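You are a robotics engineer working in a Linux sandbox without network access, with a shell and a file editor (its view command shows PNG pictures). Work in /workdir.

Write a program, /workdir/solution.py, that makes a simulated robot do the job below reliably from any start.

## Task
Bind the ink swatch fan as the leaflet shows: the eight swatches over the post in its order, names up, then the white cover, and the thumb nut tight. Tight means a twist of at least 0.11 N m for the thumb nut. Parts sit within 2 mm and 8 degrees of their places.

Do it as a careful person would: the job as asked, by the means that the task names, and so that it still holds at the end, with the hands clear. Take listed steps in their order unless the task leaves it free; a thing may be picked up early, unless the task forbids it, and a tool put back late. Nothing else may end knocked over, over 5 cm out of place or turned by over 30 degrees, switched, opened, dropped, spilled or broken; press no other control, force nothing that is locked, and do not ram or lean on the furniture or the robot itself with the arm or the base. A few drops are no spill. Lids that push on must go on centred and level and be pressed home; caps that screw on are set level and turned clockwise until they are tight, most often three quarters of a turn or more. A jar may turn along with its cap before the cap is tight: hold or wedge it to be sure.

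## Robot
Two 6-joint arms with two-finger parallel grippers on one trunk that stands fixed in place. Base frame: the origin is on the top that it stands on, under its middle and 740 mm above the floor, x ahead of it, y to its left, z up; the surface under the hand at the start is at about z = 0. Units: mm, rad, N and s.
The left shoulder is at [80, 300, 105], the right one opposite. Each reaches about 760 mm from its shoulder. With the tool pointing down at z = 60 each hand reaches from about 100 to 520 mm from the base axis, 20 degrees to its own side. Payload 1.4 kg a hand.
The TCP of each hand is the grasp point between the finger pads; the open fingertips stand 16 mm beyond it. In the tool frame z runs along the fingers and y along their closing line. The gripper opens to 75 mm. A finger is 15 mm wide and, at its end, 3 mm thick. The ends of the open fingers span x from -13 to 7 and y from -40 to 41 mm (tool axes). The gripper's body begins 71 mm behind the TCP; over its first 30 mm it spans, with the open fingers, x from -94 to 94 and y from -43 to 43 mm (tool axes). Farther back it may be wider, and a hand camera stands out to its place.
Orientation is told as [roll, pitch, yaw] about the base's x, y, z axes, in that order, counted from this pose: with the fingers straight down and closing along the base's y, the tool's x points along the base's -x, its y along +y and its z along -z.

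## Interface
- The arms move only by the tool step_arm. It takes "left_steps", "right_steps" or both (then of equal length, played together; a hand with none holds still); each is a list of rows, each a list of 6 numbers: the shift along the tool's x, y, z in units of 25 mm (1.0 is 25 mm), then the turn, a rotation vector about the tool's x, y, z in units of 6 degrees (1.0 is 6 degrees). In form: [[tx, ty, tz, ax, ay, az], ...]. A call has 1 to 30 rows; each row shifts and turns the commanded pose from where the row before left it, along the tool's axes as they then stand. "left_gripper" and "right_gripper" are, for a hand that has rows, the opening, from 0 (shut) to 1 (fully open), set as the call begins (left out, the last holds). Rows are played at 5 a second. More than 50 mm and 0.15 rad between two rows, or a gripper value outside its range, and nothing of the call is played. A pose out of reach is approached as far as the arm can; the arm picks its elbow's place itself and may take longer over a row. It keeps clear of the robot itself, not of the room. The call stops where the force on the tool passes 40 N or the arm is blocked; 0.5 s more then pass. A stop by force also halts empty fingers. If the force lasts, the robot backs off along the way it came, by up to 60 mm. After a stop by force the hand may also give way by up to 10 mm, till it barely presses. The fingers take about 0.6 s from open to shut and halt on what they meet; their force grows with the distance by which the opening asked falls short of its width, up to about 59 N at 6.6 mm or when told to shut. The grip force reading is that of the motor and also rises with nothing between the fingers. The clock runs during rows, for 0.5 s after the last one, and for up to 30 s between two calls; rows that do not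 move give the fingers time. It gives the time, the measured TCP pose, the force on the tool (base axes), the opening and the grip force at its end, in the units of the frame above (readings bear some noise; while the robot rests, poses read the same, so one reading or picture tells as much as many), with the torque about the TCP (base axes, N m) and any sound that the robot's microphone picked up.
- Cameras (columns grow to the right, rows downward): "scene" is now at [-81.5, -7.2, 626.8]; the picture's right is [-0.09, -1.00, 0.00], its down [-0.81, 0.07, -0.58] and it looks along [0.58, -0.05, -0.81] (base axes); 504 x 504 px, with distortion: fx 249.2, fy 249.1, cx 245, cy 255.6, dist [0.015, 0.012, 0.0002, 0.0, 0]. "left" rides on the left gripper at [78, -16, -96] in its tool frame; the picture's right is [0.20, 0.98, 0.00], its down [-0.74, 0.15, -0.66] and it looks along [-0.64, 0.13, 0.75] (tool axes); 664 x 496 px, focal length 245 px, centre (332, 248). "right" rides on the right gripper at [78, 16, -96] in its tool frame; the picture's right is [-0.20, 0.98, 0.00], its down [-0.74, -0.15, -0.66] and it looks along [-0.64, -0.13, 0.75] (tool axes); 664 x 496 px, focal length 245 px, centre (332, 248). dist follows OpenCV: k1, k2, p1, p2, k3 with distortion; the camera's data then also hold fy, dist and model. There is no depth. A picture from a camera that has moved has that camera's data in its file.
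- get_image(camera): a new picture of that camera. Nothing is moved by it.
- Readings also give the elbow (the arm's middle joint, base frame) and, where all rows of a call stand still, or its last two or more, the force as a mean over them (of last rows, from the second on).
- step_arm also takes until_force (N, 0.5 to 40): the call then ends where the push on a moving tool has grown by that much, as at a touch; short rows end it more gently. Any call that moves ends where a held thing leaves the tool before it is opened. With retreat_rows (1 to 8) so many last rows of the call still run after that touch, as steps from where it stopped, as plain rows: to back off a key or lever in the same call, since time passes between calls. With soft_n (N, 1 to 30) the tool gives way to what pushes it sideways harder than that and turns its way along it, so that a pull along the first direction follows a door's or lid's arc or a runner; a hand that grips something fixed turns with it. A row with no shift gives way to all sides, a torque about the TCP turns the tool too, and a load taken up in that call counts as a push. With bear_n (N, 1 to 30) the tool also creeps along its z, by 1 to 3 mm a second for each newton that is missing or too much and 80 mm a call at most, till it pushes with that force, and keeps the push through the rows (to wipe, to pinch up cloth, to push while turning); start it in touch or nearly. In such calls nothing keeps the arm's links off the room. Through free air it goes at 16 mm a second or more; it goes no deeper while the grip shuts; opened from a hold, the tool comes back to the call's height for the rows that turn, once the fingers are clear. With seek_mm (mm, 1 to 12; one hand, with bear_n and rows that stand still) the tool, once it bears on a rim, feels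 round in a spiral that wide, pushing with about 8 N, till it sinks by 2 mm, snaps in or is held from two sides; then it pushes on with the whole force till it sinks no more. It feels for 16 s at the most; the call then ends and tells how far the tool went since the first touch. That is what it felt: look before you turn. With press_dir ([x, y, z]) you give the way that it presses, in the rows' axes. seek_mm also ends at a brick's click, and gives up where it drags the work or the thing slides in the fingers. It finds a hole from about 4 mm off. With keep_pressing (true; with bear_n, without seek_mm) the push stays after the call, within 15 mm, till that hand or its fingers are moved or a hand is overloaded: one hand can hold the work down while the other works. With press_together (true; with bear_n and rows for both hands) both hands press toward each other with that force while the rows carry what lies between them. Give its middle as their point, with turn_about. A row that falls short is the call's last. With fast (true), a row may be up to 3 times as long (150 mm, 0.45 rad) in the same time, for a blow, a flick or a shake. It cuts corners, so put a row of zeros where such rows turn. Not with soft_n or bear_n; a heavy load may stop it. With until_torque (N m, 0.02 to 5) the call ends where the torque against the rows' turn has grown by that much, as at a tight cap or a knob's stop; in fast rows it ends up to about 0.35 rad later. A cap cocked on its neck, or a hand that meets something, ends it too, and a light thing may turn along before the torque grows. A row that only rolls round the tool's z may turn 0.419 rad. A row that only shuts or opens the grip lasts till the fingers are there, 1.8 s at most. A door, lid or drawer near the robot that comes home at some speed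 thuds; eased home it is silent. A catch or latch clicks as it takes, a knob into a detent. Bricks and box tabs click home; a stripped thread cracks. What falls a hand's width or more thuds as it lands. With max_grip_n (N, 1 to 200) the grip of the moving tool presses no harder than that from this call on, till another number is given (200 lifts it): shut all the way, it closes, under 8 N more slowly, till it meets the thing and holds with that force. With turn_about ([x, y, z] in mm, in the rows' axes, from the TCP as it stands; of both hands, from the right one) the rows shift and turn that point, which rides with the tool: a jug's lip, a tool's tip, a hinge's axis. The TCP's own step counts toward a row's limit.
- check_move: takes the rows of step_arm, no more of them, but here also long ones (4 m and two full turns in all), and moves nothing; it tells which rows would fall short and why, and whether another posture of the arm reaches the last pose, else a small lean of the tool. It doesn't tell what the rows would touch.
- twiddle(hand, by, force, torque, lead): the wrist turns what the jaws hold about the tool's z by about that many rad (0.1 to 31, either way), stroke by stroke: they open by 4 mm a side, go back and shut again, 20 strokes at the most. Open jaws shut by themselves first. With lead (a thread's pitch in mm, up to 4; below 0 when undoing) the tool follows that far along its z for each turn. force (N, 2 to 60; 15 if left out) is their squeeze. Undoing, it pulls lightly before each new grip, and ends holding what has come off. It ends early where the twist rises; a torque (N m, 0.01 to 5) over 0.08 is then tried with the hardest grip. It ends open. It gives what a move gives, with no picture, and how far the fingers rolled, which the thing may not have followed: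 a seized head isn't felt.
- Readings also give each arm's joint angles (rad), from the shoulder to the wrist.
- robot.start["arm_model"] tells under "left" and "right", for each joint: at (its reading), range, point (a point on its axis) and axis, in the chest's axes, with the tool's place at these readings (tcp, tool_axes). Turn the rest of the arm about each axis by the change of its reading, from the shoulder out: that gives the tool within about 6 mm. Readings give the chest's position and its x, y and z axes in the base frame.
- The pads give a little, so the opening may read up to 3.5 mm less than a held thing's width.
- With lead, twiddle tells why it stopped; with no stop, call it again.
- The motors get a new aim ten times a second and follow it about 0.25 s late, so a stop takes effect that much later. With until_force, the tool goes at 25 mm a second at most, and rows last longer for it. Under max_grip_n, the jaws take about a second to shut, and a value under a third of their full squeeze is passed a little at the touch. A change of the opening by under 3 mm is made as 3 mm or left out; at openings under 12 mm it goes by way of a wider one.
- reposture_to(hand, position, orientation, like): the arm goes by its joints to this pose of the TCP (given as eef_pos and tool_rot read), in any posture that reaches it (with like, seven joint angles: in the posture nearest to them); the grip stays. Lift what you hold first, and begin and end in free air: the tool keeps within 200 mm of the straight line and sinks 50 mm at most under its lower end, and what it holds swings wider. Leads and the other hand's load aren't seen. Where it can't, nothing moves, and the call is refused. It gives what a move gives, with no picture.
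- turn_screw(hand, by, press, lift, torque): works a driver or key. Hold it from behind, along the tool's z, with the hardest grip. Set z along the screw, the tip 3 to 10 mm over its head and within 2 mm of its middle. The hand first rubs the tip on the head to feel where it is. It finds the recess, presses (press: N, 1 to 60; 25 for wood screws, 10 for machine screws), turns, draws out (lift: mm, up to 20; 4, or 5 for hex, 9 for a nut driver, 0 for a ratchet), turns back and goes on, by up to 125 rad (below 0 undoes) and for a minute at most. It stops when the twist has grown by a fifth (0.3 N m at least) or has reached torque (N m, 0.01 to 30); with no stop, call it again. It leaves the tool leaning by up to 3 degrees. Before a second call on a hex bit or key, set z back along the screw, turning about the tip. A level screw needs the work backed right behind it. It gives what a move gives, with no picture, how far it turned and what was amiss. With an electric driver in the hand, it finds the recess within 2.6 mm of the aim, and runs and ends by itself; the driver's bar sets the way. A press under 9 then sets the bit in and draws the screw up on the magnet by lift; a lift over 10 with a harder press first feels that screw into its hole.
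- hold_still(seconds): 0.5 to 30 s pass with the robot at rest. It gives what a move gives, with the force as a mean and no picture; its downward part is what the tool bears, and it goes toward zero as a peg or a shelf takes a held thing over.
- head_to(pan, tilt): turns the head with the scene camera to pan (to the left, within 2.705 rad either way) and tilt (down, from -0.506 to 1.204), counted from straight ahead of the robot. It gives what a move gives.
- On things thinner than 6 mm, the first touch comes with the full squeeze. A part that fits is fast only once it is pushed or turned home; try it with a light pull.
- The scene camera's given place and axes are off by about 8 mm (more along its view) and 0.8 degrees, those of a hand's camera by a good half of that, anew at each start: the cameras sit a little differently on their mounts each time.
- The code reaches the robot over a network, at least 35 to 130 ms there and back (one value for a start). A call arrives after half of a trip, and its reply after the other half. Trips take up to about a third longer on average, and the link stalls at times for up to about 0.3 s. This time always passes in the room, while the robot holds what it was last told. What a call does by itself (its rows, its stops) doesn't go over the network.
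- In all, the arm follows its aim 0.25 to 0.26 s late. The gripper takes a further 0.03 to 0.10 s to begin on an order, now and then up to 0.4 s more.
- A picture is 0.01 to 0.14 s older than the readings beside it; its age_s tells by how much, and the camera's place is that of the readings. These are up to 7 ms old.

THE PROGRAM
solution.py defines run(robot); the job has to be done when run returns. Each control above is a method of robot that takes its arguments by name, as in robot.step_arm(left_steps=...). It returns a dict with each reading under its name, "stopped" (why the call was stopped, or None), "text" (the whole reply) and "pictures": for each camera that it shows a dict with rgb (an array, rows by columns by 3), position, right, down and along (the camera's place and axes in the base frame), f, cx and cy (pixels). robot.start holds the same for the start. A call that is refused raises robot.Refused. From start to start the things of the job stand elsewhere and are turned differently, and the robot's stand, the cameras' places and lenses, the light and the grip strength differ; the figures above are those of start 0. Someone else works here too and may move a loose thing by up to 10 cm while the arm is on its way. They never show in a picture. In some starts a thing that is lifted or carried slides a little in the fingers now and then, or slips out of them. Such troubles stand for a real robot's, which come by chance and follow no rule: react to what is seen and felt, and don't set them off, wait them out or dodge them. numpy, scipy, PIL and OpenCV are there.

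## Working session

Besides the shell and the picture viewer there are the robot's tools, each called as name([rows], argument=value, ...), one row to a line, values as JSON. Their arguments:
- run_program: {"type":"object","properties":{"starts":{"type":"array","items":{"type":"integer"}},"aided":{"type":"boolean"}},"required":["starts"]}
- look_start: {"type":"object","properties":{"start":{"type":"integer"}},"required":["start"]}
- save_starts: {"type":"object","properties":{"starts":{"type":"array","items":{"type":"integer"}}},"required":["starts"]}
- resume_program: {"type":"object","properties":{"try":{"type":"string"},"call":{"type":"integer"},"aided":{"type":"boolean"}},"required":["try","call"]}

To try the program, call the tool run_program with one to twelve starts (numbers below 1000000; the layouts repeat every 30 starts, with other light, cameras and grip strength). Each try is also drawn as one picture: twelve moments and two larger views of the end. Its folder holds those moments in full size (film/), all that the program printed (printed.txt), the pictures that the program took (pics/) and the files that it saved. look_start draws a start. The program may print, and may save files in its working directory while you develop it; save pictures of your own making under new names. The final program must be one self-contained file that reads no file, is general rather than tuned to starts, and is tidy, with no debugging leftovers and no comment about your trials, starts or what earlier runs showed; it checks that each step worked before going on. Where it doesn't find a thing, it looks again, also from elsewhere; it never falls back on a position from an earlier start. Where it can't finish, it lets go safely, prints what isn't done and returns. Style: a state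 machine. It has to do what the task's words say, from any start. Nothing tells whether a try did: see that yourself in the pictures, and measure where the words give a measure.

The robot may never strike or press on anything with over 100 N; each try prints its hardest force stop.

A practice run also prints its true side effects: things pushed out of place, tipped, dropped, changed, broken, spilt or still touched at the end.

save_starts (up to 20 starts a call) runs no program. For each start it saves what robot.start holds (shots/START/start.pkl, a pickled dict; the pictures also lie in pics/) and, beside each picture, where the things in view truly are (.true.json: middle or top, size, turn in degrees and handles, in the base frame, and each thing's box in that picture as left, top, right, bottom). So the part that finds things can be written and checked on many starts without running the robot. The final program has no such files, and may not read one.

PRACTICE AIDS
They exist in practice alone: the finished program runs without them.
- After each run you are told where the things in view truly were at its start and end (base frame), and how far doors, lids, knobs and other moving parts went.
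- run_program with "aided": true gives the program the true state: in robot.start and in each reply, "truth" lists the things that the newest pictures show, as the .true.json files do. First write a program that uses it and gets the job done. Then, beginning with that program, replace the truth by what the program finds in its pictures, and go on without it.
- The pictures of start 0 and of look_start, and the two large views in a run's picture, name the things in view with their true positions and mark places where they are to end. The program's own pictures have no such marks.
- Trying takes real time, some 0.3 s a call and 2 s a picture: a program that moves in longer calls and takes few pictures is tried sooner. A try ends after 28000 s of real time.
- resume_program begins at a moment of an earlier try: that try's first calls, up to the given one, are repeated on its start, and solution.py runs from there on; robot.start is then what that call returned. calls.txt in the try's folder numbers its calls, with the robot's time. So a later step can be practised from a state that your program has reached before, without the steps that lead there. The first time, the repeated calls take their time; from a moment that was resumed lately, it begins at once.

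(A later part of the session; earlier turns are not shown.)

```bash
cd /workdir && cat src/b_vision.py
```

```text
# ---------------------------------------------------------------- pictures

PALM_ROW = 330      # below this row a hand camera sees its own gripper


def colour_features(rgb, board):
    logs = np.log((rgb + 12.0) / (board + 12.0))
    return np.stack([logs.mean(-1), logs[..., 0] - logs[..., 1], logs[..., 1] - logs[..., 2]], -1)


def mismatch(features, name):
    """How far colour features are from a part's, in light or in shade: a squared distance."""
    brightness, *hue = COLOURS[name]
    hue_spread = 0.2 if name == "back" else 0.05 + 0.2 * np.hypot(*hue)
    light_spread = 0.6 if name == "nut" else 0.35
    return (((features[..., 0] - brightness) / light_spread) ** 2
            + ((features[..., 1:] - hue) ** 2).sum(-1) / hue_spread ** 2)


def likeness(features, name):
    return np.exp(-0.5 * mismatch(features, name)).astype(np.float32)


def lit_colour(colours):
    brightness = colours.sum(1)
    return np.median(colours[brightness >= np.percentile(brightness, 30)], 0)


def camera_frame(picture):
    axes = np.c_[picture["right"], picture["down"], picture["along"]]
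    return pose(picture["position"], square_up(axes))


class View:
    """A picture with its camera, which rides at `mount` on the pose `carrier`."""

    def __init__(self, picture, carrier=None, mount=None):
        self.rgb = picture["rgb"].astype(np.float32)
        self.focal = np.array([picture["f"], picture.get("fy", picture["f"])])
        self.centre = np.array([picture["cx"], picture["cy"]]) - 0.5
        self.distortion = picture.get("dist")
        self.carrier = camera_frame(picture) if carrier is None else carrier
        self.mount = np.eye(4) if mount is None else mount
        self.clear = np.ones(self.rgb.shape[:2], np.float32)
        self.seen = set()       # what has been recognised in it
        self.board_colour = np.percentile(self.rgb[:len(self.rgb) // 2], 70, axis=(0, 1))

    @property
    def camera(self):
        return self.carrier @ self.mount

    @property
    def eye(self):
        return self.camera[:3, 3]

    def pixels(self, local):
        """Pixels of points in the camera's frame; those behind it land far outside."""
        depth = local[..., 2:]
        xy = np.where(depth > 5, local[..., :2] / np.maximum(depth, 5), 9.0)
        if self.distortion is not None:
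            k1, k2, p1, p2, k3 = self.distortion
            x, y = xy[..., :1], xy[..., 1:]
            r2 = x * x + y * y
            xy = xy * (1 + k1 * r2 + k2 * r2 ** 2 + k3 * r2 ** 3) + np.concatenate(
                [2 * p1 * x * y + p2 * (r2 + 2 * x * x), p1 * (r2 + 2 * y * y) + 2 * p2 * x * y], -1)
        return xy * self.focal + self.centre

    def project(self, points):
        return self.pixels(carry(inverse(self.camera), points))

    def project_nudged(self, points, twists):
        """Pixels of the points for each of many twists of the carrier."""
        pivot = self.carrier[:3, 3]
        return self.project((points - pivot - twists[:, None, :3]) @ turn(twists[:, 3:]) + pivot)

    def sample(self, pixels, image=None):
        image = self.rgb if image is None else image
        flat = np.clip(pixels, -1e4, 1e4).astype(np.float32).reshape(-1, pixels.shape[-2], 2)
        values = cv2.remap(image, flat[..., 0], flat[..., 1], cv2.INTER_LINEAR, borderValue=0)
        return values.reshape(pixels.shape[:-1] + image.shape[2:])

    def sees(self, points):
        return self.sample(self.project(points), self.clear) > 0.99

    def features(self, points):
        return colour_features(self.sample(self.project(points)), self.board_colour)

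    def mask_gripper(self, opening):
        hulls = [[(x, s * (opening / 2 + y), z) for z, xs, ys in (
            (16, (-4, 7), (0, 3)), (-62, (-70, 12), (0, 23))) for x in xs for y in ys]
            for s in (1, -1)]
        for hull in hulls:
            pixels = self.pixels(carry(inverse(self.mount), hull))
            cv2.fillConvexPoly(self.clear, cv2.convexHull(pixels.round().astype(np.int32)), 0.0)
        self.clear[PALM_ROW:] = 0
        self.clear = cv2.erode(self.clear, np.ones((7, 7), np.uint8))

    def with_fingers(self):
        """A copy in which only the gripper's body is masked."""
        other = copy.copy(self)
        other.clear = np.ones_like(self.clear)
        other.clear[PALM_ROW:] = 0
        return other

    def balance(self, board, things):
        """Take the board's colour from where it lies bare."""
        points = carry(board.frame, grid(np.arange(-296, 297, 8.0), np.arange(-128, 129, 8.0), 0))
        points = points.reshape(-1, 3)
        bare = self.sees(points)
        for thing in things:
            if thing.shape.size:
                bare &= ~thing.covers(points, 10) & ~thing.hides(self.eye, points, 6)
        if bare.sum() > 20:
            colours = self.sample(self.project(points[bare]))
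            self.board_colour = lit_colour(colours)
            unclipped = colours[colours.max(1) < 250]
            if self.board_colour.max() >= 250 and len(unclipped) > 20:
                hue = lit_colour(unclipped)
                self.board_colour = hue * (self.board_colour / hue).max()


# ---------------------------------------------------------------- fitting outlines

def hidden(view, points, owner, occluders, margin):
    """Which points of a thing are hidden by other things."""
    result = np.zeros(points.shape[:-1], bool)
    for other in occluders:
        if other.name != owner.name and other.shape.size:
            result |= other.hides(view.eye, points, margin)
    return result


def find_edges(view, thing, reach, occluders):
    """Look along the normals of a thing's outline for the edges in the picture.

    Returns the outline's indices, the pixels found, the normals in the picture, which of them
    were in view and which showed an edge.
    """
    shape, frame = thing.shape, thing.frame
    points, normals = carry(frame, shape.points), shape.normals @ frame[:3, :3].T
    index = np.flatnonzero(view.sees(points) & view.sees(points + 2 * normals)
                           & ~hidden(view, points, thing, occluders, 1.5)
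                           & (shape.rim | thing.hole_known))
    if not len(index):
        return index, np.zeros((0, 2)), np.zeros((0, 2)), np.zeros(0, bool)
    points, normals = points[index], normals[index]
    top = view.project(points)
    along = view.project(points + 0.2 * np.cross(frame[:3, 2], normals)) - top
    along /= np.linalg.norm(along, axis=1, keepdims=True) + 1e-9
    across = along[:, ::-1] * (1, -1)
    across *= np.sign(((view.project(points + 0.2 * normals) - top) * across).sum(1))[:, None]
    side = ((view.project(points - shape.side * frame[:3, 2]) - top) * across).sum(1)
    side = np.where(shape.rim[index], np.maximum(side, 0), 0)
    steps = np.arange(-reach - 1.5, reach + 1.6, 0.5)

    def profile(offset):
        line = top[:, None] + (steps + offset[:, None])[..., None] * across[:, None]
        return sum(view.sample(line + k * along[:, None]) for k in (-0.8, 0, 0.8)) / 3

    def slope(colours):
        return np.sqrt(np.linalg.norm(colours[:, 4:-1] - colours[:, 1:-4], axis=2))

    upper = profile(np.zeros(len(top)))
    strength = (slope(upper) + slope(profile(side))) / 2
    offsets = (steps[4:-1] + steps[1:-4]) / 2
    inside = likeness(colour_features(upper[:, :-5], view.board_colour), thing.name)
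    inside = cv2.dilate(inside, np.array([[1, 1, 1, 0, 0]], np.uint8))
    score = strength * (0.4 + inside) * np.exp(-0.25 * (offsets / reach) ** 2)
    rows, best = np.arange(len(top)), np.clip(score.argmax(1), 1, len(offsets) - 2)
    for _ in range(2):
        climb = np.stack([strength[rows, best + k] for k in (-1, 0, 1)]).argmax(0) - 1
        best = np.clip(best + climb, 1, len(offsets) - 2)
    a, b, c = (strength[rows, best + k] for k in (-1, 0, 1))
    offset = offsets[best] + 0.5 * np.clip(0.5 * (a - c) / np.minimum(a - 2 * b + c, -1e-6), -1, 1)
    found = (b > 2.6) & (b >= a) & (b >= c)
    return index, top + offset[:, None] * across, across, found


def edge_terms(view, thing, edges):
    """Residuals in pixels, the outline's points, and each residual's slope by its point."""
    index, pixels, across, found = edges
    points = carry(thing.frame, thing.shape.points[index[found]])
    local = carry(inverse(view.camera), points)
    normal = across[found]
    residuals = ((view.pixels(local) - pixels[found]) * normal).sum(1)
    slope = np.c_[normal, -(normal * local[:, :2]).sum(1) / local[:, 2]]
    return residuals, points, slope * (view.focal[0] / local[:, 2:]) @ view.camera[:3, :3].T


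def fit_outlines(view, doubt, things, reach, occluders=(), expected=None):
    """Move the camera and the things, each within its doubt, till the outlines match.

    The camera's doubt is about the carrier pose `expected`, or else about its present one.
    Returns its remaining doubt and, by name, each thing's edge points as (matching, in view).
    """
    size = 6 * (len(things) + 1)
    prior = np.zeros((size, size))
    for k, covariance in enumerate([doubt] + [thing.doubt for thing in things]):
        prior[6 * k:6 * k + 6, 6 * k:6 * k + 6] = np.linalg.inv(covariance)
    origins = [view.carrier if expected is None else expected] + [thing.frame for thing in things]
    state = np.r_[twist_between(origins[0], view.carrier), np.zeros(size - 6)]
    for span in [r for r in (12, 8, 5, 3) if r <= reach] + [2, 1.5]:
        edges = [find_edges(view, thing, span, occluders) for thing in things]
        for scale in (span / 2, span / 3, span / 4):
            normal, gradient, matches = prior.copy(), prior @ state, {}
            for k, (thing, found) in enumerate(zip(things, edges), 1):
                residuals, points, slope = edge_terms(view, thing, found)
                jacobian = np.c_[-slope, -np.cross(points - view.carrier[:3, 3], slope),
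                                 slope, np.cross(points - thing.position, slope)]
                weights = 2.0 / (1 + (residuals / scale) ** 2) ** 1.5
                columns = np.r_[0:6, 6 * k:6 * k + 6]
                normal[np.ix_(columns, columns)] += jacobian.T @ (jacobian * weights[:, None])
                gradient[columns] += jacobian.T @ (weights * residuals)
                matches[thing.name] = int((np.abs(residuals) < 0.7).sum()), len(found[0])
            state -= np.linalg.solve(normal, gradient)
            view.carrier = nudge(origins[0], state[:6])
            for k, thing in enumerate(things, 1):
                thing.frame = nudge(origins[k], state[6 * k:6 * k + 6])
    return np.linalg.inv(normal)[:6, :6], matches


def random_search(score, doubt, blurs):
    """The twist with the best score within a doubt, sought in ever sharper pictures."""
    random = np.random.default_rng(0)
    mean, covariance, stiffness = np.zeros(6), 1.5 * doubt, np.linalg.inv(doubt)
    for blur in blurs:
        twists = mean + random.standard_normal((700, 6)) @ np.linalg.cholesky(covariance).T
        scores = score(twists, blur) - 0.3 * ((twists @ stiffness) * twists).sum(1)
        elite = twists[np.argsort(-scores)[:35]]
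        mean, covariance = elite.mean(0), 1.5 * np.cov(elite.T) + 0.0002 * doubt
    return mean


def match_colours(view, things, doubt, move_camera, occluders=()):
    """Move the camera, or else the one thing, so that outlines enclose their colours."""
    features = colour_features(view.rgb, view.board_colour)
    probes = []
    for thing in things:
        rim = np.flatnonzero(thing.shape.rim)[::3]
        points, normals = thing.shape.points[rim], thing.shape.normals[rim]
        points = carry(thing.frame, np.r_[points - 3 * normals, points + 4 * normals])
        weights = np.repeat([1.0, -0.8], len(rim)) * ~hidden(view, points, thing, occluders, 2)
        probes.append((points, weights, likeness(features, thing.name) * view.clear))

    def pixels(points, twists):
        if move_camera:
            return view.project_nudged(points, twists)
        pivot = things[0].position
        return view.project((points - pivot) @ turn(-twists[:, 3:]) + pivot + twists[:, None, :3])

    def score(twists, blur):
        return sum(view.sample(pixels(points, twists), cv2.GaussianBlur(image, (0, 0), blur)) @ weights
                   for points, weights, image in probes)

    twist = random_search(score, doubt, (7, 5, 4, 3, 2, 1.5, 1))
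    if move_camera:
        view.carrier = nudge(view.carrier, twist)
    else:
        things[0].frame = nudge(things[0].frame, twist)


def measure_mount(picture, mount):
    """A hand camera's twist about the fingertips from its nominal mount, with the hand wide open."""
    view = View(picture, pose(TIP), pose(-TIP) @ mount)
    points, normals = [], []
    for side in (1, -1):
        rim = FINGER_RIM * (1, side, 1)
        for start, end in zip(rim, rim[1:]):
            count = int(np.linalg.norm(end - start) / 0.7)
            points.append(start + (np.arange(count)[:, None] + 0.5) / count * (end - start))
            normal = side * (view.project(end) - view.project(start))[::-1] * (-1, 1)
            normals.append(np.tile(normal / np.linalg.norm(normal), (count, 1)))
    points, normals = np.vstack(points), np.vstack(normals)
    brightness = view.rgb.max(2)
    finger_level = np.percentile(brightness[255:300, 190:470], 25)

    def score(twists, blur):
        pixels, step = view.project_nudged(points, twists), max(blur, 1.0)
        soft = cv2.GaussianBlur(view.rgb, (0, 0), blur)
        inner, outer = (view.sample(pixels + s * step * normals, soft) for s in (-1, 1))
        level = view.sample(pixels - (step + 1) * normals, brightness) / finger_level
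        contrast = np.sqrt(np.linalg.norm(outer - inner, axis=2)) * (outer.max(2) > inner.max(2))
        return (contrast / (1 + (level / 2.5) ** 4)).sum(1) / 3

    return random_search(score, floating(5, 0.4), (4, 3, 2.5, 2, 1.5, 1, 0.7, 0.5, 0.5))


def visible(view, points, thing, occluders):
    return view.sees(points) & ~hidden(view, points, thing, occluders, 1)


def colour_share(view, thing, occluders=()):
    """The share of a thing's top face whose colour fits the thing better than it fits others."""
    rim = thing.shape.rim
    points = carry(thing.frame, thing.shape.points[rim] - 4 * thing.shape.normals[rim])
    features = view.features(points)[visible(view, points, thing, occluders)]
    if len(features) < 12:
        return 0.0
    alike = PALE + ("board",) if thing.name in PALE else (thing.name,)
    rivals = [mismatch(features, name) for name in ORDER + ("back", "board") if name not in alike]
    return (np.min([mismatch(features, name) for name in alike], 0) < np.min(rivals, 0)).mean()


def shows_print(view, plate, occluders=()):
    """Whether a plate shows lettering along its middle; None if the picture doesn't tell."""
    points = carry(plate.frame, grid(np.arange(-24, 25, 1.0), np.arange(-4, 5, 1.0), 0))
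    seen = visible(view, points.reshape(-1, 3), plate, occluders).reshape(points.shape[:2])
    seen = seen[4:] & seen[:-4]
    if seen.mean() < 0.5:
        return None
    brightness = view.features(points)[..., 0]
    contrast = np.percentile(np.abs(brightness[4:] + brightness[:-4] - 2 * brightness[2:-2])[seen], 80)
    return None if 0.15 < contrast < 0.25 else bool(contrast > 0.2)


def hole_evidence(view, plate, occluders):
    """Above 0 if the plate's +x end shows a clean hole or its other end shows print."""
    def evidence(x):
        disc, inner, outer = (
            carry(plate.frame, np.pad(round_edge(x, radius, 1, 24)[0], ((0, 0), (0, 1))))
            for radius in (1.7, 5.5, 8))
        points = np.r_[disc, inner, outer]
        if not visible(view, points, plate, occluders).all():
            return 0.0
        features = view.features(points)
        contrast = np.linalg.norm(features - np.median(features[len(disc):], 0), axis=1)
        return np.percentile(contrast[:len(disc)], 25) - 1.5 * np.percentile(contrast[len(disc):], 90)

    return evidence(HOLE_AT) - evidence(-HOLE_AT)


# ---------------------------------------------------------------- searching a plane

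CELL = 2.0


def search_plane(view, name, points, taken=()):
    """The best place for a part on a level grid of points: (score from 0 to 1, pose)."""
    image = likeness(view.features(points), name) * view.sees(points)
    for thing in taken:
        image *= ~thing.covers(points, 2)
    span = np.arange(-72, 73, CELL)
    u, v = np.meshgrid(span, span, indexing="ij")
    best = (-1.0, None)
    for yaw in [0.0] if name == "nut" else np.radians(np.arange(0, 180, 5)):
        if name == "nut":
            outside = np.hypot(u, v) - NUT_RADIUS
        else:
            along, across = u * np.cos(yaw) + v * np.sin(yaw), v * np.cos(yaw) - u * np.sin(yaw)
            outside = np.maximum(np.abs(along) - PLATE_LENGTH / 2, np.abs(across) - PLATE_WIDTH / 2)
        inner, ring = (outside < -1) & (outside > -10), (outside > 3) & (outside < 10)
        kernel = (inner / inner.sum() - ring / ring.sum()).astype(np.float32)
        scores = cv2.filter2D(image, -1, kernel, borderType=cv2.BORDER_REPLICATE)
        i, j = np.unravel_index(scores.argmax(), scores.shape)
        if scores[i, j] > best[0]:
            best = float(scores[i, j]), flat_pose(*points[i, j], yaw)
    return best
```

```bash
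cd /workdir && cat src/c_arm.py
```

```text
# ---------------------------------------------------------------- the arms

JOINTS = [0, 1, 3, 4, 5, 6]     # the places of the six real joints in the robot's lists
JOINT_FRICTION = np.array([6, 12, 12, 9, 7, 10]) * 1e-3   # how far a joint trails its command
NEAR_FOOT = np.array([(0, 0, 0), LEFT_CAMERA_AT * (1, 0, 1)])   # the TCP and the camera ...
FOOT_ROOM = np.array([145, 88])                                 # ... keep this far from the arm's foot


class Interrupted(Exception):
    """A step didn't go as meant."""


class Kinematics:
    """One arm's joint geometry, as the motors read it."""

    def __init__(self, model, chest):
        self.rest = np.array(model["at"])[JOINTS]
        self.limits = np.array(model["range"])[JOINTS]
        self.points = np.array(model["point"])[JOINTS] + chest
        self.axes = np.array(model["axis"])[JOINTS]
        self.axes /= np.linalg.norm(self.axes, axis=1, keepdims=True)
        self.tool = pose(np.array(model["tcp"]) + chest, square_up(np.array(model["tool_axes"]).T))
        roll_point, roll_axis = self.points[5], self.axes[5]
        wrist = roll_point + roll_axis * ((self.points[4] - roll_point) @ roll_axis)
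        self.wrist = carry(inverse(self.tool), wrist)
        outward = np.cross(self.axes[1], UP)
        plane = [(p - self.points[0]) @ outward + 1j * p[2] for p in (*self.points[1:4], wrist)]
        self.shoulder, self.links = plane[0], np.diff(plane)
        tool_z = self.tool[:3, 2]
        self.signs = np.sign([self.axes[0] @ UP, -1, -1, -1,
                              np.cross(self.axes[4], tool_z) @ self.axes[1], roll_axis @ tool_z])
        self.rest_angles = self.angles(self.tool)[0]

    def forward(self, joints):
        """The tool's pose, and each joint's axis and a point on it."""
        frame, points, axes = np.eye(4), [], []
        for point, axis, angle in zip(self.points, self.axes, joints - self.rest):
            points.append(carry(frame, point))
            axes.append(frame[:3, :3] @ axis)
            spin = turn(axis * angle)
            frame = frame @ pose(point - spin @ point, spin)
        return frame @ self.tool, np.array(points), np.array(axes)

    def angles(self, tool):
        """Geometric angles of the six joints for a pose, and the elbow's bend."""
        wrist = carry(tool, self.wrist)
        radial = wrist[:2] - self.points[0, :2]
        heading = np.arctan2(radial[1], radial[0])
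        x_axis, _, z_axis = tool[:3, :3].T @ turn(heading * UP)
        hand = np.angle(z_axis[0] + 1j * z_axis[2])
        upper, fore, last = np.abs(self.links)
        span = np.hypot(*radial) + 1j * wrist[2] - last * np.exp(1j * hand) - self.shoulder
        bend = np.arccos(np.clip((abs(span) ** 2 - upper ** 2 - fore ** 2) / (2 * upper * fore), -1, 1))
        lift = np.angle(span) + np.arctan2(fore * np.sin(bend), upper + fore * np.cos(bend))
        swing_axis = np.array([np.sin(hand), 0, -np.cos(hand)])
        roll = np.arctan2(np.cross(swing_axis, x_axis) @ z_axis, swing_axis @ x_axis)
        return np.array([heading, lift, -bend, hand - lift + bend, np.arcsin(z_axis[1]), roll]), bend

    def solve(self, tool):
        """Joint angles for a pose, and their margin to a limit, the stretched arm or its own foot."""
        angles, bend = self.angles(tool)
        joints = self.rest + self.signs * wrap(angles - self.rest_angles)
        radii = np.linalg.norm((carry(tool, NEAR_FOOT) - self.points[0])[:, :2], axis=1)
        margins = np.r_[joints - self.limits[:, 0], self.limits[:, 1] - joints, (bend - 0.3) / 2,
                        (radii - FOOT_ROOM) / 150]
        return joints, margins.min()


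class ReadingError:
    """Kalman filter for the twist from the tool's read pose to its true pose.

    The twist is a sum of effects that follow the posture, plus a rest that fades as the arm
    moves on, plus the joints' play.
    """

    REST = spread(2.5, 2.5, 2.0, 0.5, 0.5, 0.5)
    PLAY = spread(0.7, 0.7, 0.4, 0.08, 0.08, 0.12)

    def __init__(self, kinematics, joints):
        self.kinematics, self.joints = kinematics, joints
        count = self.effects(joints).shape[1]
        self.state = np.zeros(count)
        self.covariance = np.eye(count)
        self.covariance[-6:, -6:] = self.REST

    def effects(self, joints):
        tool, points, axes = self.kinematics.forward(joints)
        tcp, outward = tool[:3, 3], np.cross(axes[1], UP)
        stretch = ((tcp - points[0]) @ outward - 330) / 120
        usual = np.array([-44 * outward - 239 * UP, -44 * outward - 199 * UP, -44 * outward])
        arms = np.array([*(tcp - points[3:] - usual), *np.zeros((8, 3)), *(tcp - points)])
        turns = np.radians([3.5 * axes[3], 2 * axes[4], 2.5 * axes[5], axes[1], axes[4], UP,
                            0.7 * outward, 0.7 * stretch * axes[1], *(0.5 * tool[:3, :3].T),
                            *(0.8 * axes)])
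        shifts = np.array([*(7 * np.eye(3)), *(2 * tool[:3, :3].T), 4 * outward, 4 * axes[1],
                           3 * stretch * outward, 2 * stretch * UP])
        return np.block([[np.cross(turns, arms), turns], [shifts, 0 * shifts], [np.eye(6)]]).T

    def memory(self, joints):
        fade = np.ones(len(self.state))
        fade[-6:] = np.exp(-np.linalg.norm((joints - self.joints) * [2, 1, 1, 1, 1, 0.6]) / 1.2)
        return fade

    def twist(self, joints):
        return self.effects(joints) @ (self.state * self.memory(joints))

    def advance(self, joints):
        """Go on to a new posture; gives the doubt about the twist there."""
        fade = self.memory(joints)
        self.joints, self.state = joints, self.state * fade
        self.covariance *= np.outer(fade, fade)
        self.covariance[-6:, -6:] += (1 - fade[-1] ** 2) * self.REST + 0.5 * self.PLAY
        effects = self.effects(joints)
        return effects @ self.covariance @ effects.T + 0.2 * self.PLAY

    def learn(self, twist, doubt, surprise, remaining):
        """Take in a measured twist; an unforeseen part of it goes to the rest that fades."""
        self.covariance[-6:, -6:] += surprise
        gain = self.covariance @ self.effects(self.joints).T @ np.linalg.inv(doubt + surprise)
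        self.state += gain @ (twist - self.twist(self.joints))
        self.covariance -= gain @ (doubt + surprise - remaining) @ gain.T


class Arm:
    """One arm with its camera. Poses given to it and by it are true poses of the tool."""

    def __init__(self, robot, side):
        self.robot, self.side = robot, side
        self.take(robot.start)
        self.kinematics = Kinematics(robot.start["arm_model"][side],
                                     np.array(robot.start["chest position"]))
        self.command = self.read_pose
        self.lag = np.zeros(6)      # of the joints behind their command, friction aside
        self.error = ReadingError(self.kinematics, self.joints)
        self.outside = 1 if side == "left" else -1
        mirror = np.array([1, self.outside, 1])
        self.nominal_mount = pose(LEFT_CAMERA_AT * mirror, square_up(
            LEFT_CAMERA_AXES * mirror[:, None] * (self.outside, 1, 1)))
        self.mount_twists = [measure_mount(robot.start["pictures"][side], self.nominal_mount)]
        self.held = None            # a Thing in the tool frame

    def reading(self, name):
        return self.reply[f"{self.side}_{name}"]

    def take(self, reply):
        self.reply = reply
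        spin = Rotation.from_euler("xyz", self.reading("tool_rot")).as_matrix()
        self.read_pose = pose(self.reading("eef_pos"), spin @ TOOL_DOWN)

    @property
    def joints(self):
        return self.kinematics.solve(self.read_pose)[0]

    @property
    def tool(self):
        return nudge(self.read_pose, self.error.twist(self.joints))

    @property
    def opening(self):
        return self.reading("width")

    @property
    def loads(self):
        """What the hand holds, in the base frame: one thing or none."""
        return [self.held.at(self.tool @ self.held.frame)] if self.held else []

    @property
    def mount(self):
        return nudge(pose(TIP), np.median(self.mount_twists, 0)) @ pose(-TIP) @ self.nominal_mount

    @property
    def camera(self):
        return self.tool @ self.mount

    def holds(self):
        """Whether the fingers stand as wide as the part that they have taken."""
        return self.held is not None and abs(self.opening - grip_width(self.held.name)) < 3

    def solve(self, tool):
        """Joint angles that bring the tool to a pose, and their margin."""
        joints, margin = self.kinematics.solve(tool)
        for _ in range(2):
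            joints, margin = self.kinematics.solve(nudge(tool, -self.error.twist(joints)))
        return joints, margin

    def pointing(self, position, pitch=0.0, roll=0.0):
        """The tool's pose at a position, pointing down and outwards from this arm's base."""
        heading = np.arctan2(*(position[:2] - self.kinematics.points[0, :2])[::-1])
        return pose(position, turn(heading * UP) @ turn((0, pitch, 0)) @ turn(roll * UP) @ TOOL_DOWN)

    def posture(self, joints):
        return self.kinematics.forward(joints)[0]

    def play(self, frames, opening=None, **options):
        """Command the read poses, one for each row."""
        rows = []
        for frame in frames:
            step = inverse(self.command) @ frame
            spin = Rotation.from_matrix(step[:3, :3]).as_rotvec(degrees=True)
            rows.append(np.r_[step[:3, 3] / 25, spin / 6].tolist())
            self.command = frame
        if opening is not None:
            options[f"{self.side}_gripper"] = opening / FULL_OPENING
        for first in range(0, len(rows), 30):
            self.take(self.robot.step_arm(**{f"{self.side}_steps": rows[first:first + 30]}, **options))
            if self.reply["stopped"]:
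                self.command = self.posture(self.joints + self.lag)
                raise Interrupted(self.reply["stopped"])

    def path(self, start, end, step, spin):
        """Poses on the straight line between two postures, turned as the joints would turn them."""
        first, last = self.posture(start), self.posture(end)
        count = 1 + int(max(np.linalg.norm(last[:3, 3] - first[:3, 3]) / step,
                            np.linalg.norm((end - start)[[0, 4, 5]]) / spin,
                            np.linalg.norm(twist_between(first, last)[3:]) / spin))
        return [pose(first[:3, 3] + share * (last[:3, 3] - first[:3, 3]),
                     self.posture(start + share * (end - start))[:3, :3])
                for share in np.arange(1, count + 1) / count]

    def friction(self, tool):
        """How far the joints trail their command while the tool sinks."""
        low, high = (self.kinematics.solve(shifted(tool, dz * UP))[0] for dz in (-5, 5))
        return JOINT_FRICTION * np.r_[1, np.sign(low - high)[1:4], 1, 1]

    def route(self, targets, step, spin=0.1):
        joints, frames = self.kinematics.solve(self.command)[0], []
        for target in targets:
            frames += self.path(joints, target, step, spin)
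            joints = target
        return frames

    def move(self, *tools, step=25.0, **options):
        """Go through the poses in straight lines."""
        self.play(self.route([self.solve(tool)[0] + self.lag for tool in tools], step), **options)

    def arrive(self, *tools, step=25.0, **options):
        """Go through the poses, and reach the last with every joint coming from the same side.

        So the joints' friction and play are the same each time, and their lag can be learned.
        """
        friction = self.friction(tools[-1])
        targets = [self.solve(tool)[0] + self.lag for tool in tools]
        last_rows = [self.posture(targets[-1] + share * friction) for share in (-2.5, -0.5, 0.4, 0.8, 1, 1)]
        targets[-1] = targets[-1] - 2.5 * friction
        self.play(self.route(targets, step) + last_rows, **options)
        lag = self.kinematics.solve(self.command)[0] - self.joints - friction
        if np.abs(lag - self.lag).max() < 0.04:
            self.lag = self.lag + (lag - self.lag) * (0.9 if len(tools) > 1 else 0.45)

    def sink(self, tool, step=4.0, **options):
        """Go on downwards to a pose after arriving over it."""
        frames = self.route([self.solve(tool)[0] + self.lag + self.friction(tool)], step)
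        self.play(frames + frames[-1:], **options)

    def follow(self, tools, **options):
        """Go along closely spaced poses, leading each joint by its friction."""
        targets = np.array([self.solve(tool)[0] for tool in tools])
        lead = 0.7 * JOINT_FRICTION * np.tanh(np.gradient(targets, axis=0) / 0.002)
        self.play(self.route(targets + self.lag + lead, 25.0, 0.14), **options)

    def grip(self, opening, rows=3, **options):
        self.play([self.command] * rows, opening, **options)

    def view(self):
        """A new picture, from where the camera is thought to be."""
        picture = self.robot.get_image(camera=self.side)["pictures"][self.side]
        if len(self.mount_twists) < 3 and self.opening > FULL_OPENING - 0.5:
            self.mount_twists.append(measure_mount(picture, self.nominal_mount))
        view = View(picture, self.tool, self.mount)
        view.mask_gripper(self.opening)
        return view
```

```bash
cd /workdir && cat src/d_table.py
```

```text
# ---------------------------------------------------------------- what is on the table

PARTS = ORDER + ("nut",)
SURPRISE = floating(6, 1.5)                 # how far off a pose may be if its picture doesn't fit
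ON_POST = spread(0.25, 0.25, 1, 0.2, 0.2, 0.1)
ANY_LEAN = (spread(8, 8, 8, 8, 6, 6), spread(8, 8, 6, 30, 30, 1))     # of a plate, of the nut
CLOSE_RANGE = 280.0
IN_HAND = spread(1.5, 0.3, 1.2, 0.5, 2, 0.5)    # a part between the pads, in the tool's axes
SLIPPED = spread(8, 0.5, 10, 1, 12, 1)


def pinched(held):
    """A held part's pose in the tool frame, centred between the pads and a plate squared to them."""
    frame = held.frame
    if held.name != "nut":
        side = frame[:3, 1] * np.sign(frame[1, 1])
        frame = nudge(frame, np.r_[0, 0, 0, np.cross(side, (0, 1, 0))])
    return shifted(frame, (0, -frame[1, 3], 0))


def matched(match, count, share):
    return match[0] >= count and match[0] >= share * match[1]


def settle(part):
    """Level a part that lies level on the table, the board or its rest; tells whether it does."""
    floors = np.array([0, BOARD_TOP, REST_TOP]) + part.shape.size[2]
    floor = floors[np.abs(floors - part.position[2]).argmin()]
    lean, gap = (10, 4) if part.name == "nut" else (2.5, 1.5)
    level = tilt_of(part.frame) < np.radians(lean) and abs(floor - part.position[2]) < gap
    if level:
        part.frame = flat_pose(*part.position[:2], floor, yaw_of(part.frame))
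    return level


def looks_right(view, part, match, occluders=()):
    return matched(match, 25, 0.6) and colour_share(view, part, occluders) > 0.5


def refit(view, part, occluders):
    """Fit a part that isn't quite where it was thought to be: the best copy of it, with its match."""
    level = [flat_pose(*part.position[:2], floor + part.shape.size[2], yaw_of(part.frame))
             for floor in (BOARD_TOP, REST_TOP, 0)]
    guesses = [(frame, lying(8, 6)) for frame in level] + [(part.frame, ANY_LEAN[part.name == "nut"])]
    fits = []
    for frame, doubt in guesses:
        trial = part.at(frame, doubt)
        match_colours(view, [trial], doubt, False, occluders)
        fits.append((trial, fit_outlines(view, FIXED, [trial], 5, occluders)[1][part.name]))
        if matched(fits[-1][1], 25, 0.8):
            break
    return max(fits, key=lambda fit: fit[1][0] / max(fit[1][1], 1))


class Sighting:
    """A fit of a hand camera's pose, and of the landmarks in its view, to a picture."""

    def __init__(self, view, tool, doubt, surprise, table, occluders):
        view.carrier, self.surprise = tool, surprise
        self.things = [thing.at(thing.frame) for thing in table.landmarks()
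                       if view.sees(carry(thing.frame, thing.shape.points)).sum() > 10]
        landmarks = [thing for thing in self.things if thing.doubt is not ROUGHLY]
        if surprise.any():
            match_colours(view, [thing for thing in landmarks if thing.name != "blocks"],
                          doubt + surprise, True, occluders)
        self.remaining, self.matches = fit_outlines(view, doubt + surprise, landmarks, 8, occluders, tool)
        self.carrier = view.carrier
        self.total = np.sum([(0, 0), *self.matches.values()], 0)
        self.share = self.total[0] / max(self.total[1], 1) - 0.03 * surprise.any()


class Table:
    """The board with its jig, the parts that lie loose and those that are bound."""

    def __init__(self, jig):
        self.place_jig(jig)
        self.loose, self.bound = {}, []
        self.rests = {}         # the plates as they first lay on their bars
        self.nut = None         # once it is on the post
        self.scores = {}        # of the finds that await a closer look
        self.rejected = []      # finds that a closer look didn't bear out

    def place_jig(self, jig):
        self.jig = flat_pose(*jig[:2, 3], BACK_TOP, yaw_of(jig))
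        self.board = Thing("board", shifted(self.jig, (BOARD_TOP - BACK_TOP) * UP), lying(0.3, 0.05))
        self.blocks = Thing("blocks", shifted(self.jig, (BLOCK_TOP - BACK_TOP) * UP), FIXED)
        self.back = Thing("back", self.jig, lying(0.2, 0.1))
        self.post = carry(self.jig, (HOLE_AT, 0, POST_TOP - BACK_TOP))

    @property
    def top(self):
        """The uppermost plate in the jig."""
        return self.bound[-1] if self.bound else self.back

    def solids(self):
        return [self.back, *self.bound, *self.loose.values()] + [self.nut] * bool(self.nut)

    def landmarks(self):
        return [self.board, self.blocks, self.top, *self.loose.values()] + [self.nut] * bool(self.nut)

    def behind_board(self, points):
        """How far points lie beyond the board's far edge, where the leaflet stands."""
        return (points - self.jig[:3, 3]) @ self.jig[:3, 1] * np.sign(self.jig[0, 1]) - BOARD_WIDTH / 2

    def heights(self, points, without=None):
        """The height of whatever stands at each point, with some room around it."""
        along, across = np.abs(carry(inverse(self.jig), points)[..., :2]).T
        local = carry(inverse(self.jig), points)[..., :2]
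        layers = [BOARD_TOP * ((along < BOARD_LENGTH / 2 + 2) & (across < BOARD_WIDTH / 2 + 2)),
                  self.top.position[2] * ((along < 68) & (across < 27)),
                  POST_TOP * (np.hypot(local[:, 0] - HOLE_AT, across) < 8),
                  PIN_TOP * (np.hypot(local[:, 0] - PIN_AT[0], across - PIN_AT[1]) < 8),
                  np.clip((self.behind_board(points) - LEAFLET_GAP) / np.tan(LEAFLET_LEAN), 0, LEAFLET_HEIGHT)]
        layers += [REST_TOP * rest.covers(points, -6) for rest in self.rests.values()]
        layers += [thing.position[2] * thing.covers(points, 4)
                   for thing in self.loose.values() if thing.name != without]
        return np.max(layers, 0)

    def find_missing(self, view):
        """Search a picture for the parts that aren't bound and whose places aren't known."""
        for name in sorted(PARTS[len(self.bound):], key=lambda name: name in PALE):
            if name in self.loose and self.loose[name].doubt is not ROUGHLY:
                continue
            taken = [thing for thing in self.solids() if thing.name != name]
            taken += [thing for thing in self.rejected if thing.name == name]
            height = (BOARD_TOP if name == "nut" else REST_TOP) + SHAPES[name].size[2]
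            points = grid(*(np.arange(middle + low, middle + high, CELL) for middle, (low, high)
                            in zip(self.jig[:2, 3], ((-270, 175), (-430, 430)))), height)
            score, frame = search_plane(view, name, points, taken)
            log("find", name, round(score, 2), frame[:2, 3])
            if score > self.scores.get(name, 0.3):
                self.scores[name] = score
                self.loose[name] = Thing(name, frame, ROUGHLY, hole_known=name == "nut")

    def note(self, part):
        self.loose[part.name] = part
        if part.doubt is not ROUGHLY and part.name != "nut" and part.position[2] > REST_TOP:
            self.rests.setdefault(part.name, part.at(part.frame))

    def doubt(self, name):
        if name in self.loose:
            self.loose[name].doubt = ROUGHLY

    def reject(self, name):
        self.scores.pop(name, None)
        if name in self.loose:
            self.rejected.append(self.loose.pop(name))

    def swap_pale(self):
        """The grey swatch and the cover have been taken for each other."""
        places = [self.loose.pop(name, None) for name in PALE]
        for name, place in zip(PALE[::-1], places):
            if place and name in PARTS[len(self.bound):]:
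                self.loose[name] = Thing(name, place.frame, ROUGHLY)
                self.scores[name] = 1.0

    def scene_view(self, picture):
        """A later scene picture, lined up on the board."""
        view = View(picture)
        view.balance(self.board, self.solids())
        fit_outlines(view, floating(8, 0.8), [self.board.at(self.board.frame)], 8, self.solids())
        return view

    def accept(self, view, seat):
        """Count a part as bound if a picture shows it at its place."""
        is_nut = seat.name == "nut"
        seen = seat.at(shifted(seat.frame, 5 * is_nut * UP), ON_POST if is_nut else lying(1, 1))
        _, matches = fit_outlines(view, FIXED, [seen], 5)
        shift, turned = np.split(twist_between(seat.frame, seen.frame), 2)
        log("accept", matches, colour_share(view, seen), is_nut or shows_print(view, seen), shift, np.degrees(turned))
        if not (looks_right(view, seen, matches[seat.name]) and np.linalg.norm(shift[:2]) < 2.5
                and abs(turned[2]) < np.radians(4)
                and (is_nut or shows_print(view, seen) == (seat.name != "cover"))):
            return False
        if is_nut:
            self.nut = seen
        else:
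            seat.frame = flat_pose(*seen.position[:2], seat.position[2], yaw_of(seen.frame))
            self.bound.append(seat)
        return True

    def observe(self, arm):
        """Take a hand picture and fit to it the load, the arm's error and the things in view."""
        view = arm.view()
        doubt = arm.error.advance(arm.joints)
        view.carrier = arm.tool
        view.balance(self.board, self.solids() + arm.loads)
        if arm.held:
            self.fit_load(arm, view)
        occluders = self.solids() + arm.loads
        fits = []
        for surprise in (0 * SURPRISE, SURPRISE):
            fits.append(Sighting(view, arm.tool, doubt, surprise, self, occluders))
            if fits[-1].share > 0.8:
                break
        best = max(fits, key=lambda fit: fit.share)
        view.carrier = best.carrier
        view.debug = dict(total=best.total, matches=best.matches, innovation=twist_between(arm.tool, view.carrier), tries=len(fits), things=best.things, joints=arm.joints, twist=twist_between(arm.read_pose, view.carrier), remaining=best.remaining, doubt=doubt, holes={})
        if not matched(best.total, 40, 0.5):
            return view
        view.seen.add("table")
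        arm.error.learn(twist_between(arm.read_pose, view.carrier), doubt, best.surprise, best.remaining)
        for thing in best.things:
            match = best.matches.get(thing.name, (0, 0))
            if self.nut and thing.name == "nut" and looks_right(view, thing, match):
                self.nut.frame = flat_pose(*self.post[:2], thing.position[2], 0)
                view.seen.add("nut")
            elif thing.name in self.loose and np.linalg.norm(thing.position - view.eye) < CLOSE_RANGE:
                self.update(view, thing, match, occluders)
        if "mixed up" in view.seen:
            self.swap_pale()
        return view

    def update(self, view, part, match, occluders):
        """Take in what a picture shows at a loose part's place."""
        stored = self.loose[part.name]
        if not looks_right(view, part, match, occluders):
            if len(find_edges(view, stored, 1, occluders)[0]) < 0.5 * stored.shape.rim.sum():
                return
            part, match = refit(view, stored, occluders)
            log("refit", part.name, match, looks_right(view, part, match, occluders), tw(twist_between(stored.frame, part.frame)))
        self.scores.pop(part.name, None)
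        if not looks_right(view, part, match, occluders):
            self.doubt(part.name)
            return
        part.doubt = CLOSELY if settle(part) else ABOUT
        if not part.hole_known:
            self.read_face(view, part, occluders)
        self.note(part)
        view.seen.add(part.name)

    @staticmethod
    def read_face(view, plate, occluders):
        """Make sure that a swatch shows its name and the cover none, and find the hole's end."""
        printed = shows_print(view, plate, occluders)
        evidence = hole_evidence(view, plate, occluders)
        view.debug["holes"][plate.name] = (printed, round(float(evidence), 2))
        if printed == (plate.name != "cover") and abs(evidence) > 0.3:
            plate.hole_known = True
            if evidence < 0:
                plate.frame = plate.frame @ HALF_TURN
        elif plate.name in PALE and printed == (plate.name == "cover"):
            view.seen.add("mixed up")

    @staticmethod
    def fit_load(arm, view):
        """Fit the held part, which may have slid or tipped between the pads."""
        close, tool = view.with_fingers(), view.carrier
        for coarse in (False, True):
            load = arm.held.at(tool @ pinched(arm.held), in_axes(tool, IN_HAND))
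            if coarse:
                match_colours(close, [load], in_axes(tool, SLIPPED), False)
            _, matches = fit_outlines(close, FIXED, [load], 5)
            view.load_match = matches[load.name], round(colour_share(close, load), 2)
            if looks_right(close, load, matches[load.name]):
                arm.held.frame = inverse(close.carrier) @ load.frame
                view.seen.add("load")
                return


def survey(picture):
    """Map the table from a scene picture; None if the jig isn't in it."""
    view = View(picture)
    ahead = grid(np.arange(260.0, 380.0, 8), np.arange(-100.0, 100.0, 8), BOARD_TOP).reshape(-1, 3)
    view.board_colour = lit_colour(view.sample(view.project(ahead)))
    score, frame = search_plane(view, "back", grid(np.arange(140, 500, CELL), np.arange(-260, 260, CELL), BACK_TOP))
    if score < 0.3:
        return None
    back = Thing("back", frame, lying(3, 3))
    fit_outlines(view, FIXED, [back], 2)
    table = Table(back.frame)
    view.balance(table.board, [back])
    table.find_missing(view)
    for part in table.loose.values():
        part.doubt = lying(3, 3)
        fit_outlines(view, FIXED, [part], 3, table.solids())
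    board = table.board.at(table.board.frame, lying(4, 2))
    parts = [thing.at(thing.frame, lying(5, 3)) for thing in table.loose.values()]
    things = [board, back, *parts]
    _, matches = fit_outlines(view, spread(0.02, 0.02, 12, 0.6, 0.6, 0.01), things, 5, things)
    log("survey", matches)
    table.place_jig(board.frame)
    for part in parts:
        part.doubt = ABOUT if part.name != "nut" and matched(matches[part.name], 20, 0.8) else ROUGHLY
        table.note(part)
    return table
```

```bash
cd /workdir && cat src/e_plan.py
```

```text
# ---------------------------------------------------------------- planning

TRAVEL_HEIGHT = 63.0        # of the fingertips and the load, over the post
THREADING_HOLD = 40.0       # where along a plate it is held for threading: beside its hole
PITCHES = np.radians([0, -8, -15, -22, -29])
CARRYING_PITCHES = np.radians([0, -15, -29, 15, 29])
ALL_ROUND = np.radians(np.arange(0, 360, 15))
FINGER_ENDS = np.array([(x, y, 16.0) for x in (-4.2, 7) for y in (-20, 20)])


def clear_opening(name):
    return grip_width(name) + 14


def gripper_points(name):
    """Points on the gripper's underside, from shut on a part to opened around it."""
    inner, outer = grip_width(name) / 2 + 1, clear_opening(name) / 2 + 3
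    fingers = [(x, side * y, z) for z in np.arange(16, -63, -6.0) for side in (1, -1)
               for x in np.linspace(-4.2 - 0.9 * (16 - z), 7 + 0.1 * (16 - z), 2 + int((16 - z) / 8))
               for y in (inner, outer + 0.25 * (16 - z))]
    body = grid(np.linspace(-98, 98, 17), np.linspace(-66, 66, 12), -60).reshape(-1, 3)
    return np.vstack([fingers, body])


GRIPPER = {name: gripper_points(name) for name in PARTS}


def raised(tool, held=None):
    """The pose lifted to the height at which the hand travels."""
    points = carry(tool, FINGER_ENDS if held is None else np.vstack([FINGER_ENDS, held.corners()]))
    return shifted(tool, max(TRAVEL_HEIGHT - points[:, 2].min(), 0) * UP)


class Grasp:
    """A way for an arm to hold a part; yaw, pitch and the place along it are in the part's frame."""

    def __init__(self, arm, yaw, pitch, along):
        self.arm, self.pitch, self.along = arm, pitch, along
        self.spin = turn(yaw * UP) @ turn((0, pitch, 0)) @ TOOL_DOWN

    def tool(self, part, floor=-np.inf):
        """The tool's pose on a part, with the fingers' ends no lower than the floor."""
        depth = NUT_HEAD - 1.5 if part.name == "nut" else thickness(part.name) + 2
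        tool = part.frame @ pose((self.along, 0, -depth) - self.spin @ TIP, self.spin)
        return shifted(tool, max(floor - carry(tool, FINGER_ENDS)[:, 2].min(), 0) * UP)


class Planner:
    """Chooses how to take a part and, if need be, where to lay it out for a better hold."""

    def __init__(self, table, arms):
        self.table, self.arms = table, arms

    def floor(self, part):
        """The height of the board or the table under a part."""
        local = carry(inverse(self.table.jig), part.corners())
        over_board = (np.abs(local[:, :2]) < (BOARD_LENGTH / 2, BOARD_WIDTH / 2)).all(1).any()
        return BOARD_TOP if over_board and part.corners()[:, 2].min() > BOARD_TOP - 3 else 0.0

    def clear(self, tool, name):
        """Whether the hand touches nothing at a pose, but for the named part."""
        points = carry(tool, GRIPPER[name])
        return (points[:, 2] > self.table.heights(points, name) - 1.5).all()

    def lookout(self, point, variant):
        """An arm and a pose from which its camera sees a point; each variant gives another view."""
        options = []
        for arm in self.arms:
            for back, pitch in itertools.product((0, 50, 100), PITCHES):
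                over = arm.pointing(np.r_[point[:2], (105, 80, 130)[variant]], pitch, (0, 0.9, -0.9)[variant])
                tool = shifted(over, back * arm.pointing(point)[:3, 0])
                score = min(arm.solve(tool)[1], 0.2) + 0.2 * pitch - 0.001 * back
                options.append((score + 1e-5 * arm.outside * point[1] - (not self.clear(tool, "red")), arm, tool))
        return max(options, key=lambda option: option[0])[1:]

    def roll_range(self, arm):
        """The least and the greatest roll that an upright hand can take at the nut."""
        def furthest(rolls):
            free = [arm.solve(arm.pointing(self.table.post + 15 * UP, 0, roll))[1] > 0.08 for roll in rolls]
            return rolls[max(np.argmin(free + [False]) - 1, 0)]

        return [furthest(side * np.arange(0.6, 1.85, 0.1)) for side in (-1, 1)]

    def freedom(self, grasp, part, floor):
        """The arm's margin to its limits at and over a grasp; below 0 if the hand would collide."""
        tool = grasp.tool(part, floor)
        margin = grasp.arm.solve(tool)[1]
        if margin < 0:
            return margin
        if not self.clear(tool, part.name):
            return -1.0
        return min(margin, grasp.arm.solve(raised(tool))[1])

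    def seat(self, name):
        """A part at its place in the jig."""
        base = self.table.jig @ pose((HOLE_AT * (name == "nut"), 0, 0))
        top = self.table.top.position[2] + SHAPES[name].size[2]
        return Thing(name, flat_pose(*base[:2, 3], top, yaw_of(base)), lying(0.6, 0.6), True)

    def threading_grasps(self, name):
        """Holds that keep the hole in the camera's view, with their margins at the post."""
        seat = self.seat(name)
        if name == "nut":
            margins = {arm: min(arm.solve(arm.pointing(seat.position + lift * UP, 0, roll))[1]
                                for roll in (-0.8, 0, 0.8) for lift in (0, 35)) for arm in self.arms}
            return [(margins[arm], Grasp(arm, yaw, 0, 0)) for arm in self.arms for yaw in ALL_ROUND]
        grasps = [Grasp(arm, np.pi, pitch, THREADING_HOLD) for arm in self.arms for pitch in PITCHES]
        rated = [(min(grasp.arm.solve(tool)[1] for tool in (grasp.tool(seat), raised(grasp.tool(seat)))),
                  grasp) for grasp in grasps]
        return [(margin, grasp) for margin, grasp in rated if margin > 0]

    def best(self, rated_grasps, parts, least):
        """The grasp that suits all the poses of a part best, if its margin is at least `least`."""
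        best_score, best_grasp = -np.inf, None
        for margin, grasp in rated_grasps:
            for part in parts:
                if margin >= least:
                    margin = min(margin, self.freedom(grasp, part, self.floor(part)))
            score = min(margin, 0.25) - 0.25 * abs(grasp.pitch) - 0.001 * abs(grasp.along)
            if margin >= least and score > best_score:
                best_score, best_grasp = score, grasp
        return best_grasp

    def free_places(self, name):
        """Poses at which a part can lie on the bare board, those nearest the jig first."""
        jig, (length, width, height) = self.table.jig, SHAPES[name].size
        outline = grid(np.linspace(-length / 2 - 3, length / 2 + 3, 11),
                       np.linspace(-width / 2 - 6, width / 2 + 6, 5), 0).reshape(-1, 3)
        inner = (np.abs(outline[:, :2]) < (0.45 * length, 0.45 * width)).all(1)
        centres = carry(jig, grid(np.arange(-140, 141, 20.0), np.arange(-110, 111, 10.0), 0)).reshape(-1, 3)
        places = []
        for yaw in yaw_of(jig) + ALL_ROUND:
            points = centres[:, None] + outline @ turn(yaw * UP).T
            heights = self.table.heights(points.reshape(-1, 3), name).reshape(len(centres), -1)
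            free = (heights <= BOARD_TOP).all(1) & (heights[:, inner] == BOARD_TOP).all(1)
            places += [flat_pose(*centre[:2], BOARD_TOP + height, yaw) for centre in centres[free]]
        return sorted(places, key=lambda place: np.linalg.norm(place[:2, 3] - jig[:2, 3] + (80, 0)))

    def place_for(self, arm):
        """A free place where an arm can lay down its load as it holds it, or None."""
        for place in self.free_places(arm.held.name):
            tool = place @ inverse(arm.held.frame)
            if arm.solve(tool)[1] > 0.1 and self.clear(shifted(tool, 5 * UP), arm.held.name):
                return place
        return None

    def plan(self, part):
        """A grasp and where to lay the part out, or None for straight to the post; else None."""
        threading = self.threading_grasps(part.name)
        yaws, alongs = (ALL_ROUND, [0]) if part.name == "nut" else ((0, np.pi), (0, -35, 35))
        carrying = [Grasp(arm, yaw, pitch, along) for arm in self.arms for yaw in yaws
                    for pitch in CARRYING_PITCHES for along in alongs]
        carrying = [(self.freedom(grasp, part, self.floor(part)), grasp) for grasp in carrying]
        for least in (0.15, 0.08, 0.03):
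            grasp = self.best(threading, [part], least)
            if grasp:
                return grasp, None
            if max([0] + [margin for margin, _ in threading]) < least:
                continue
            for place in self.free_places(part.name):
                laid = part.at(place)
                grasp = self.best(threading, [laid], least) and self.best(carrying, [laid], least)
                if grasp:
                    return grasp, place
        return None
```

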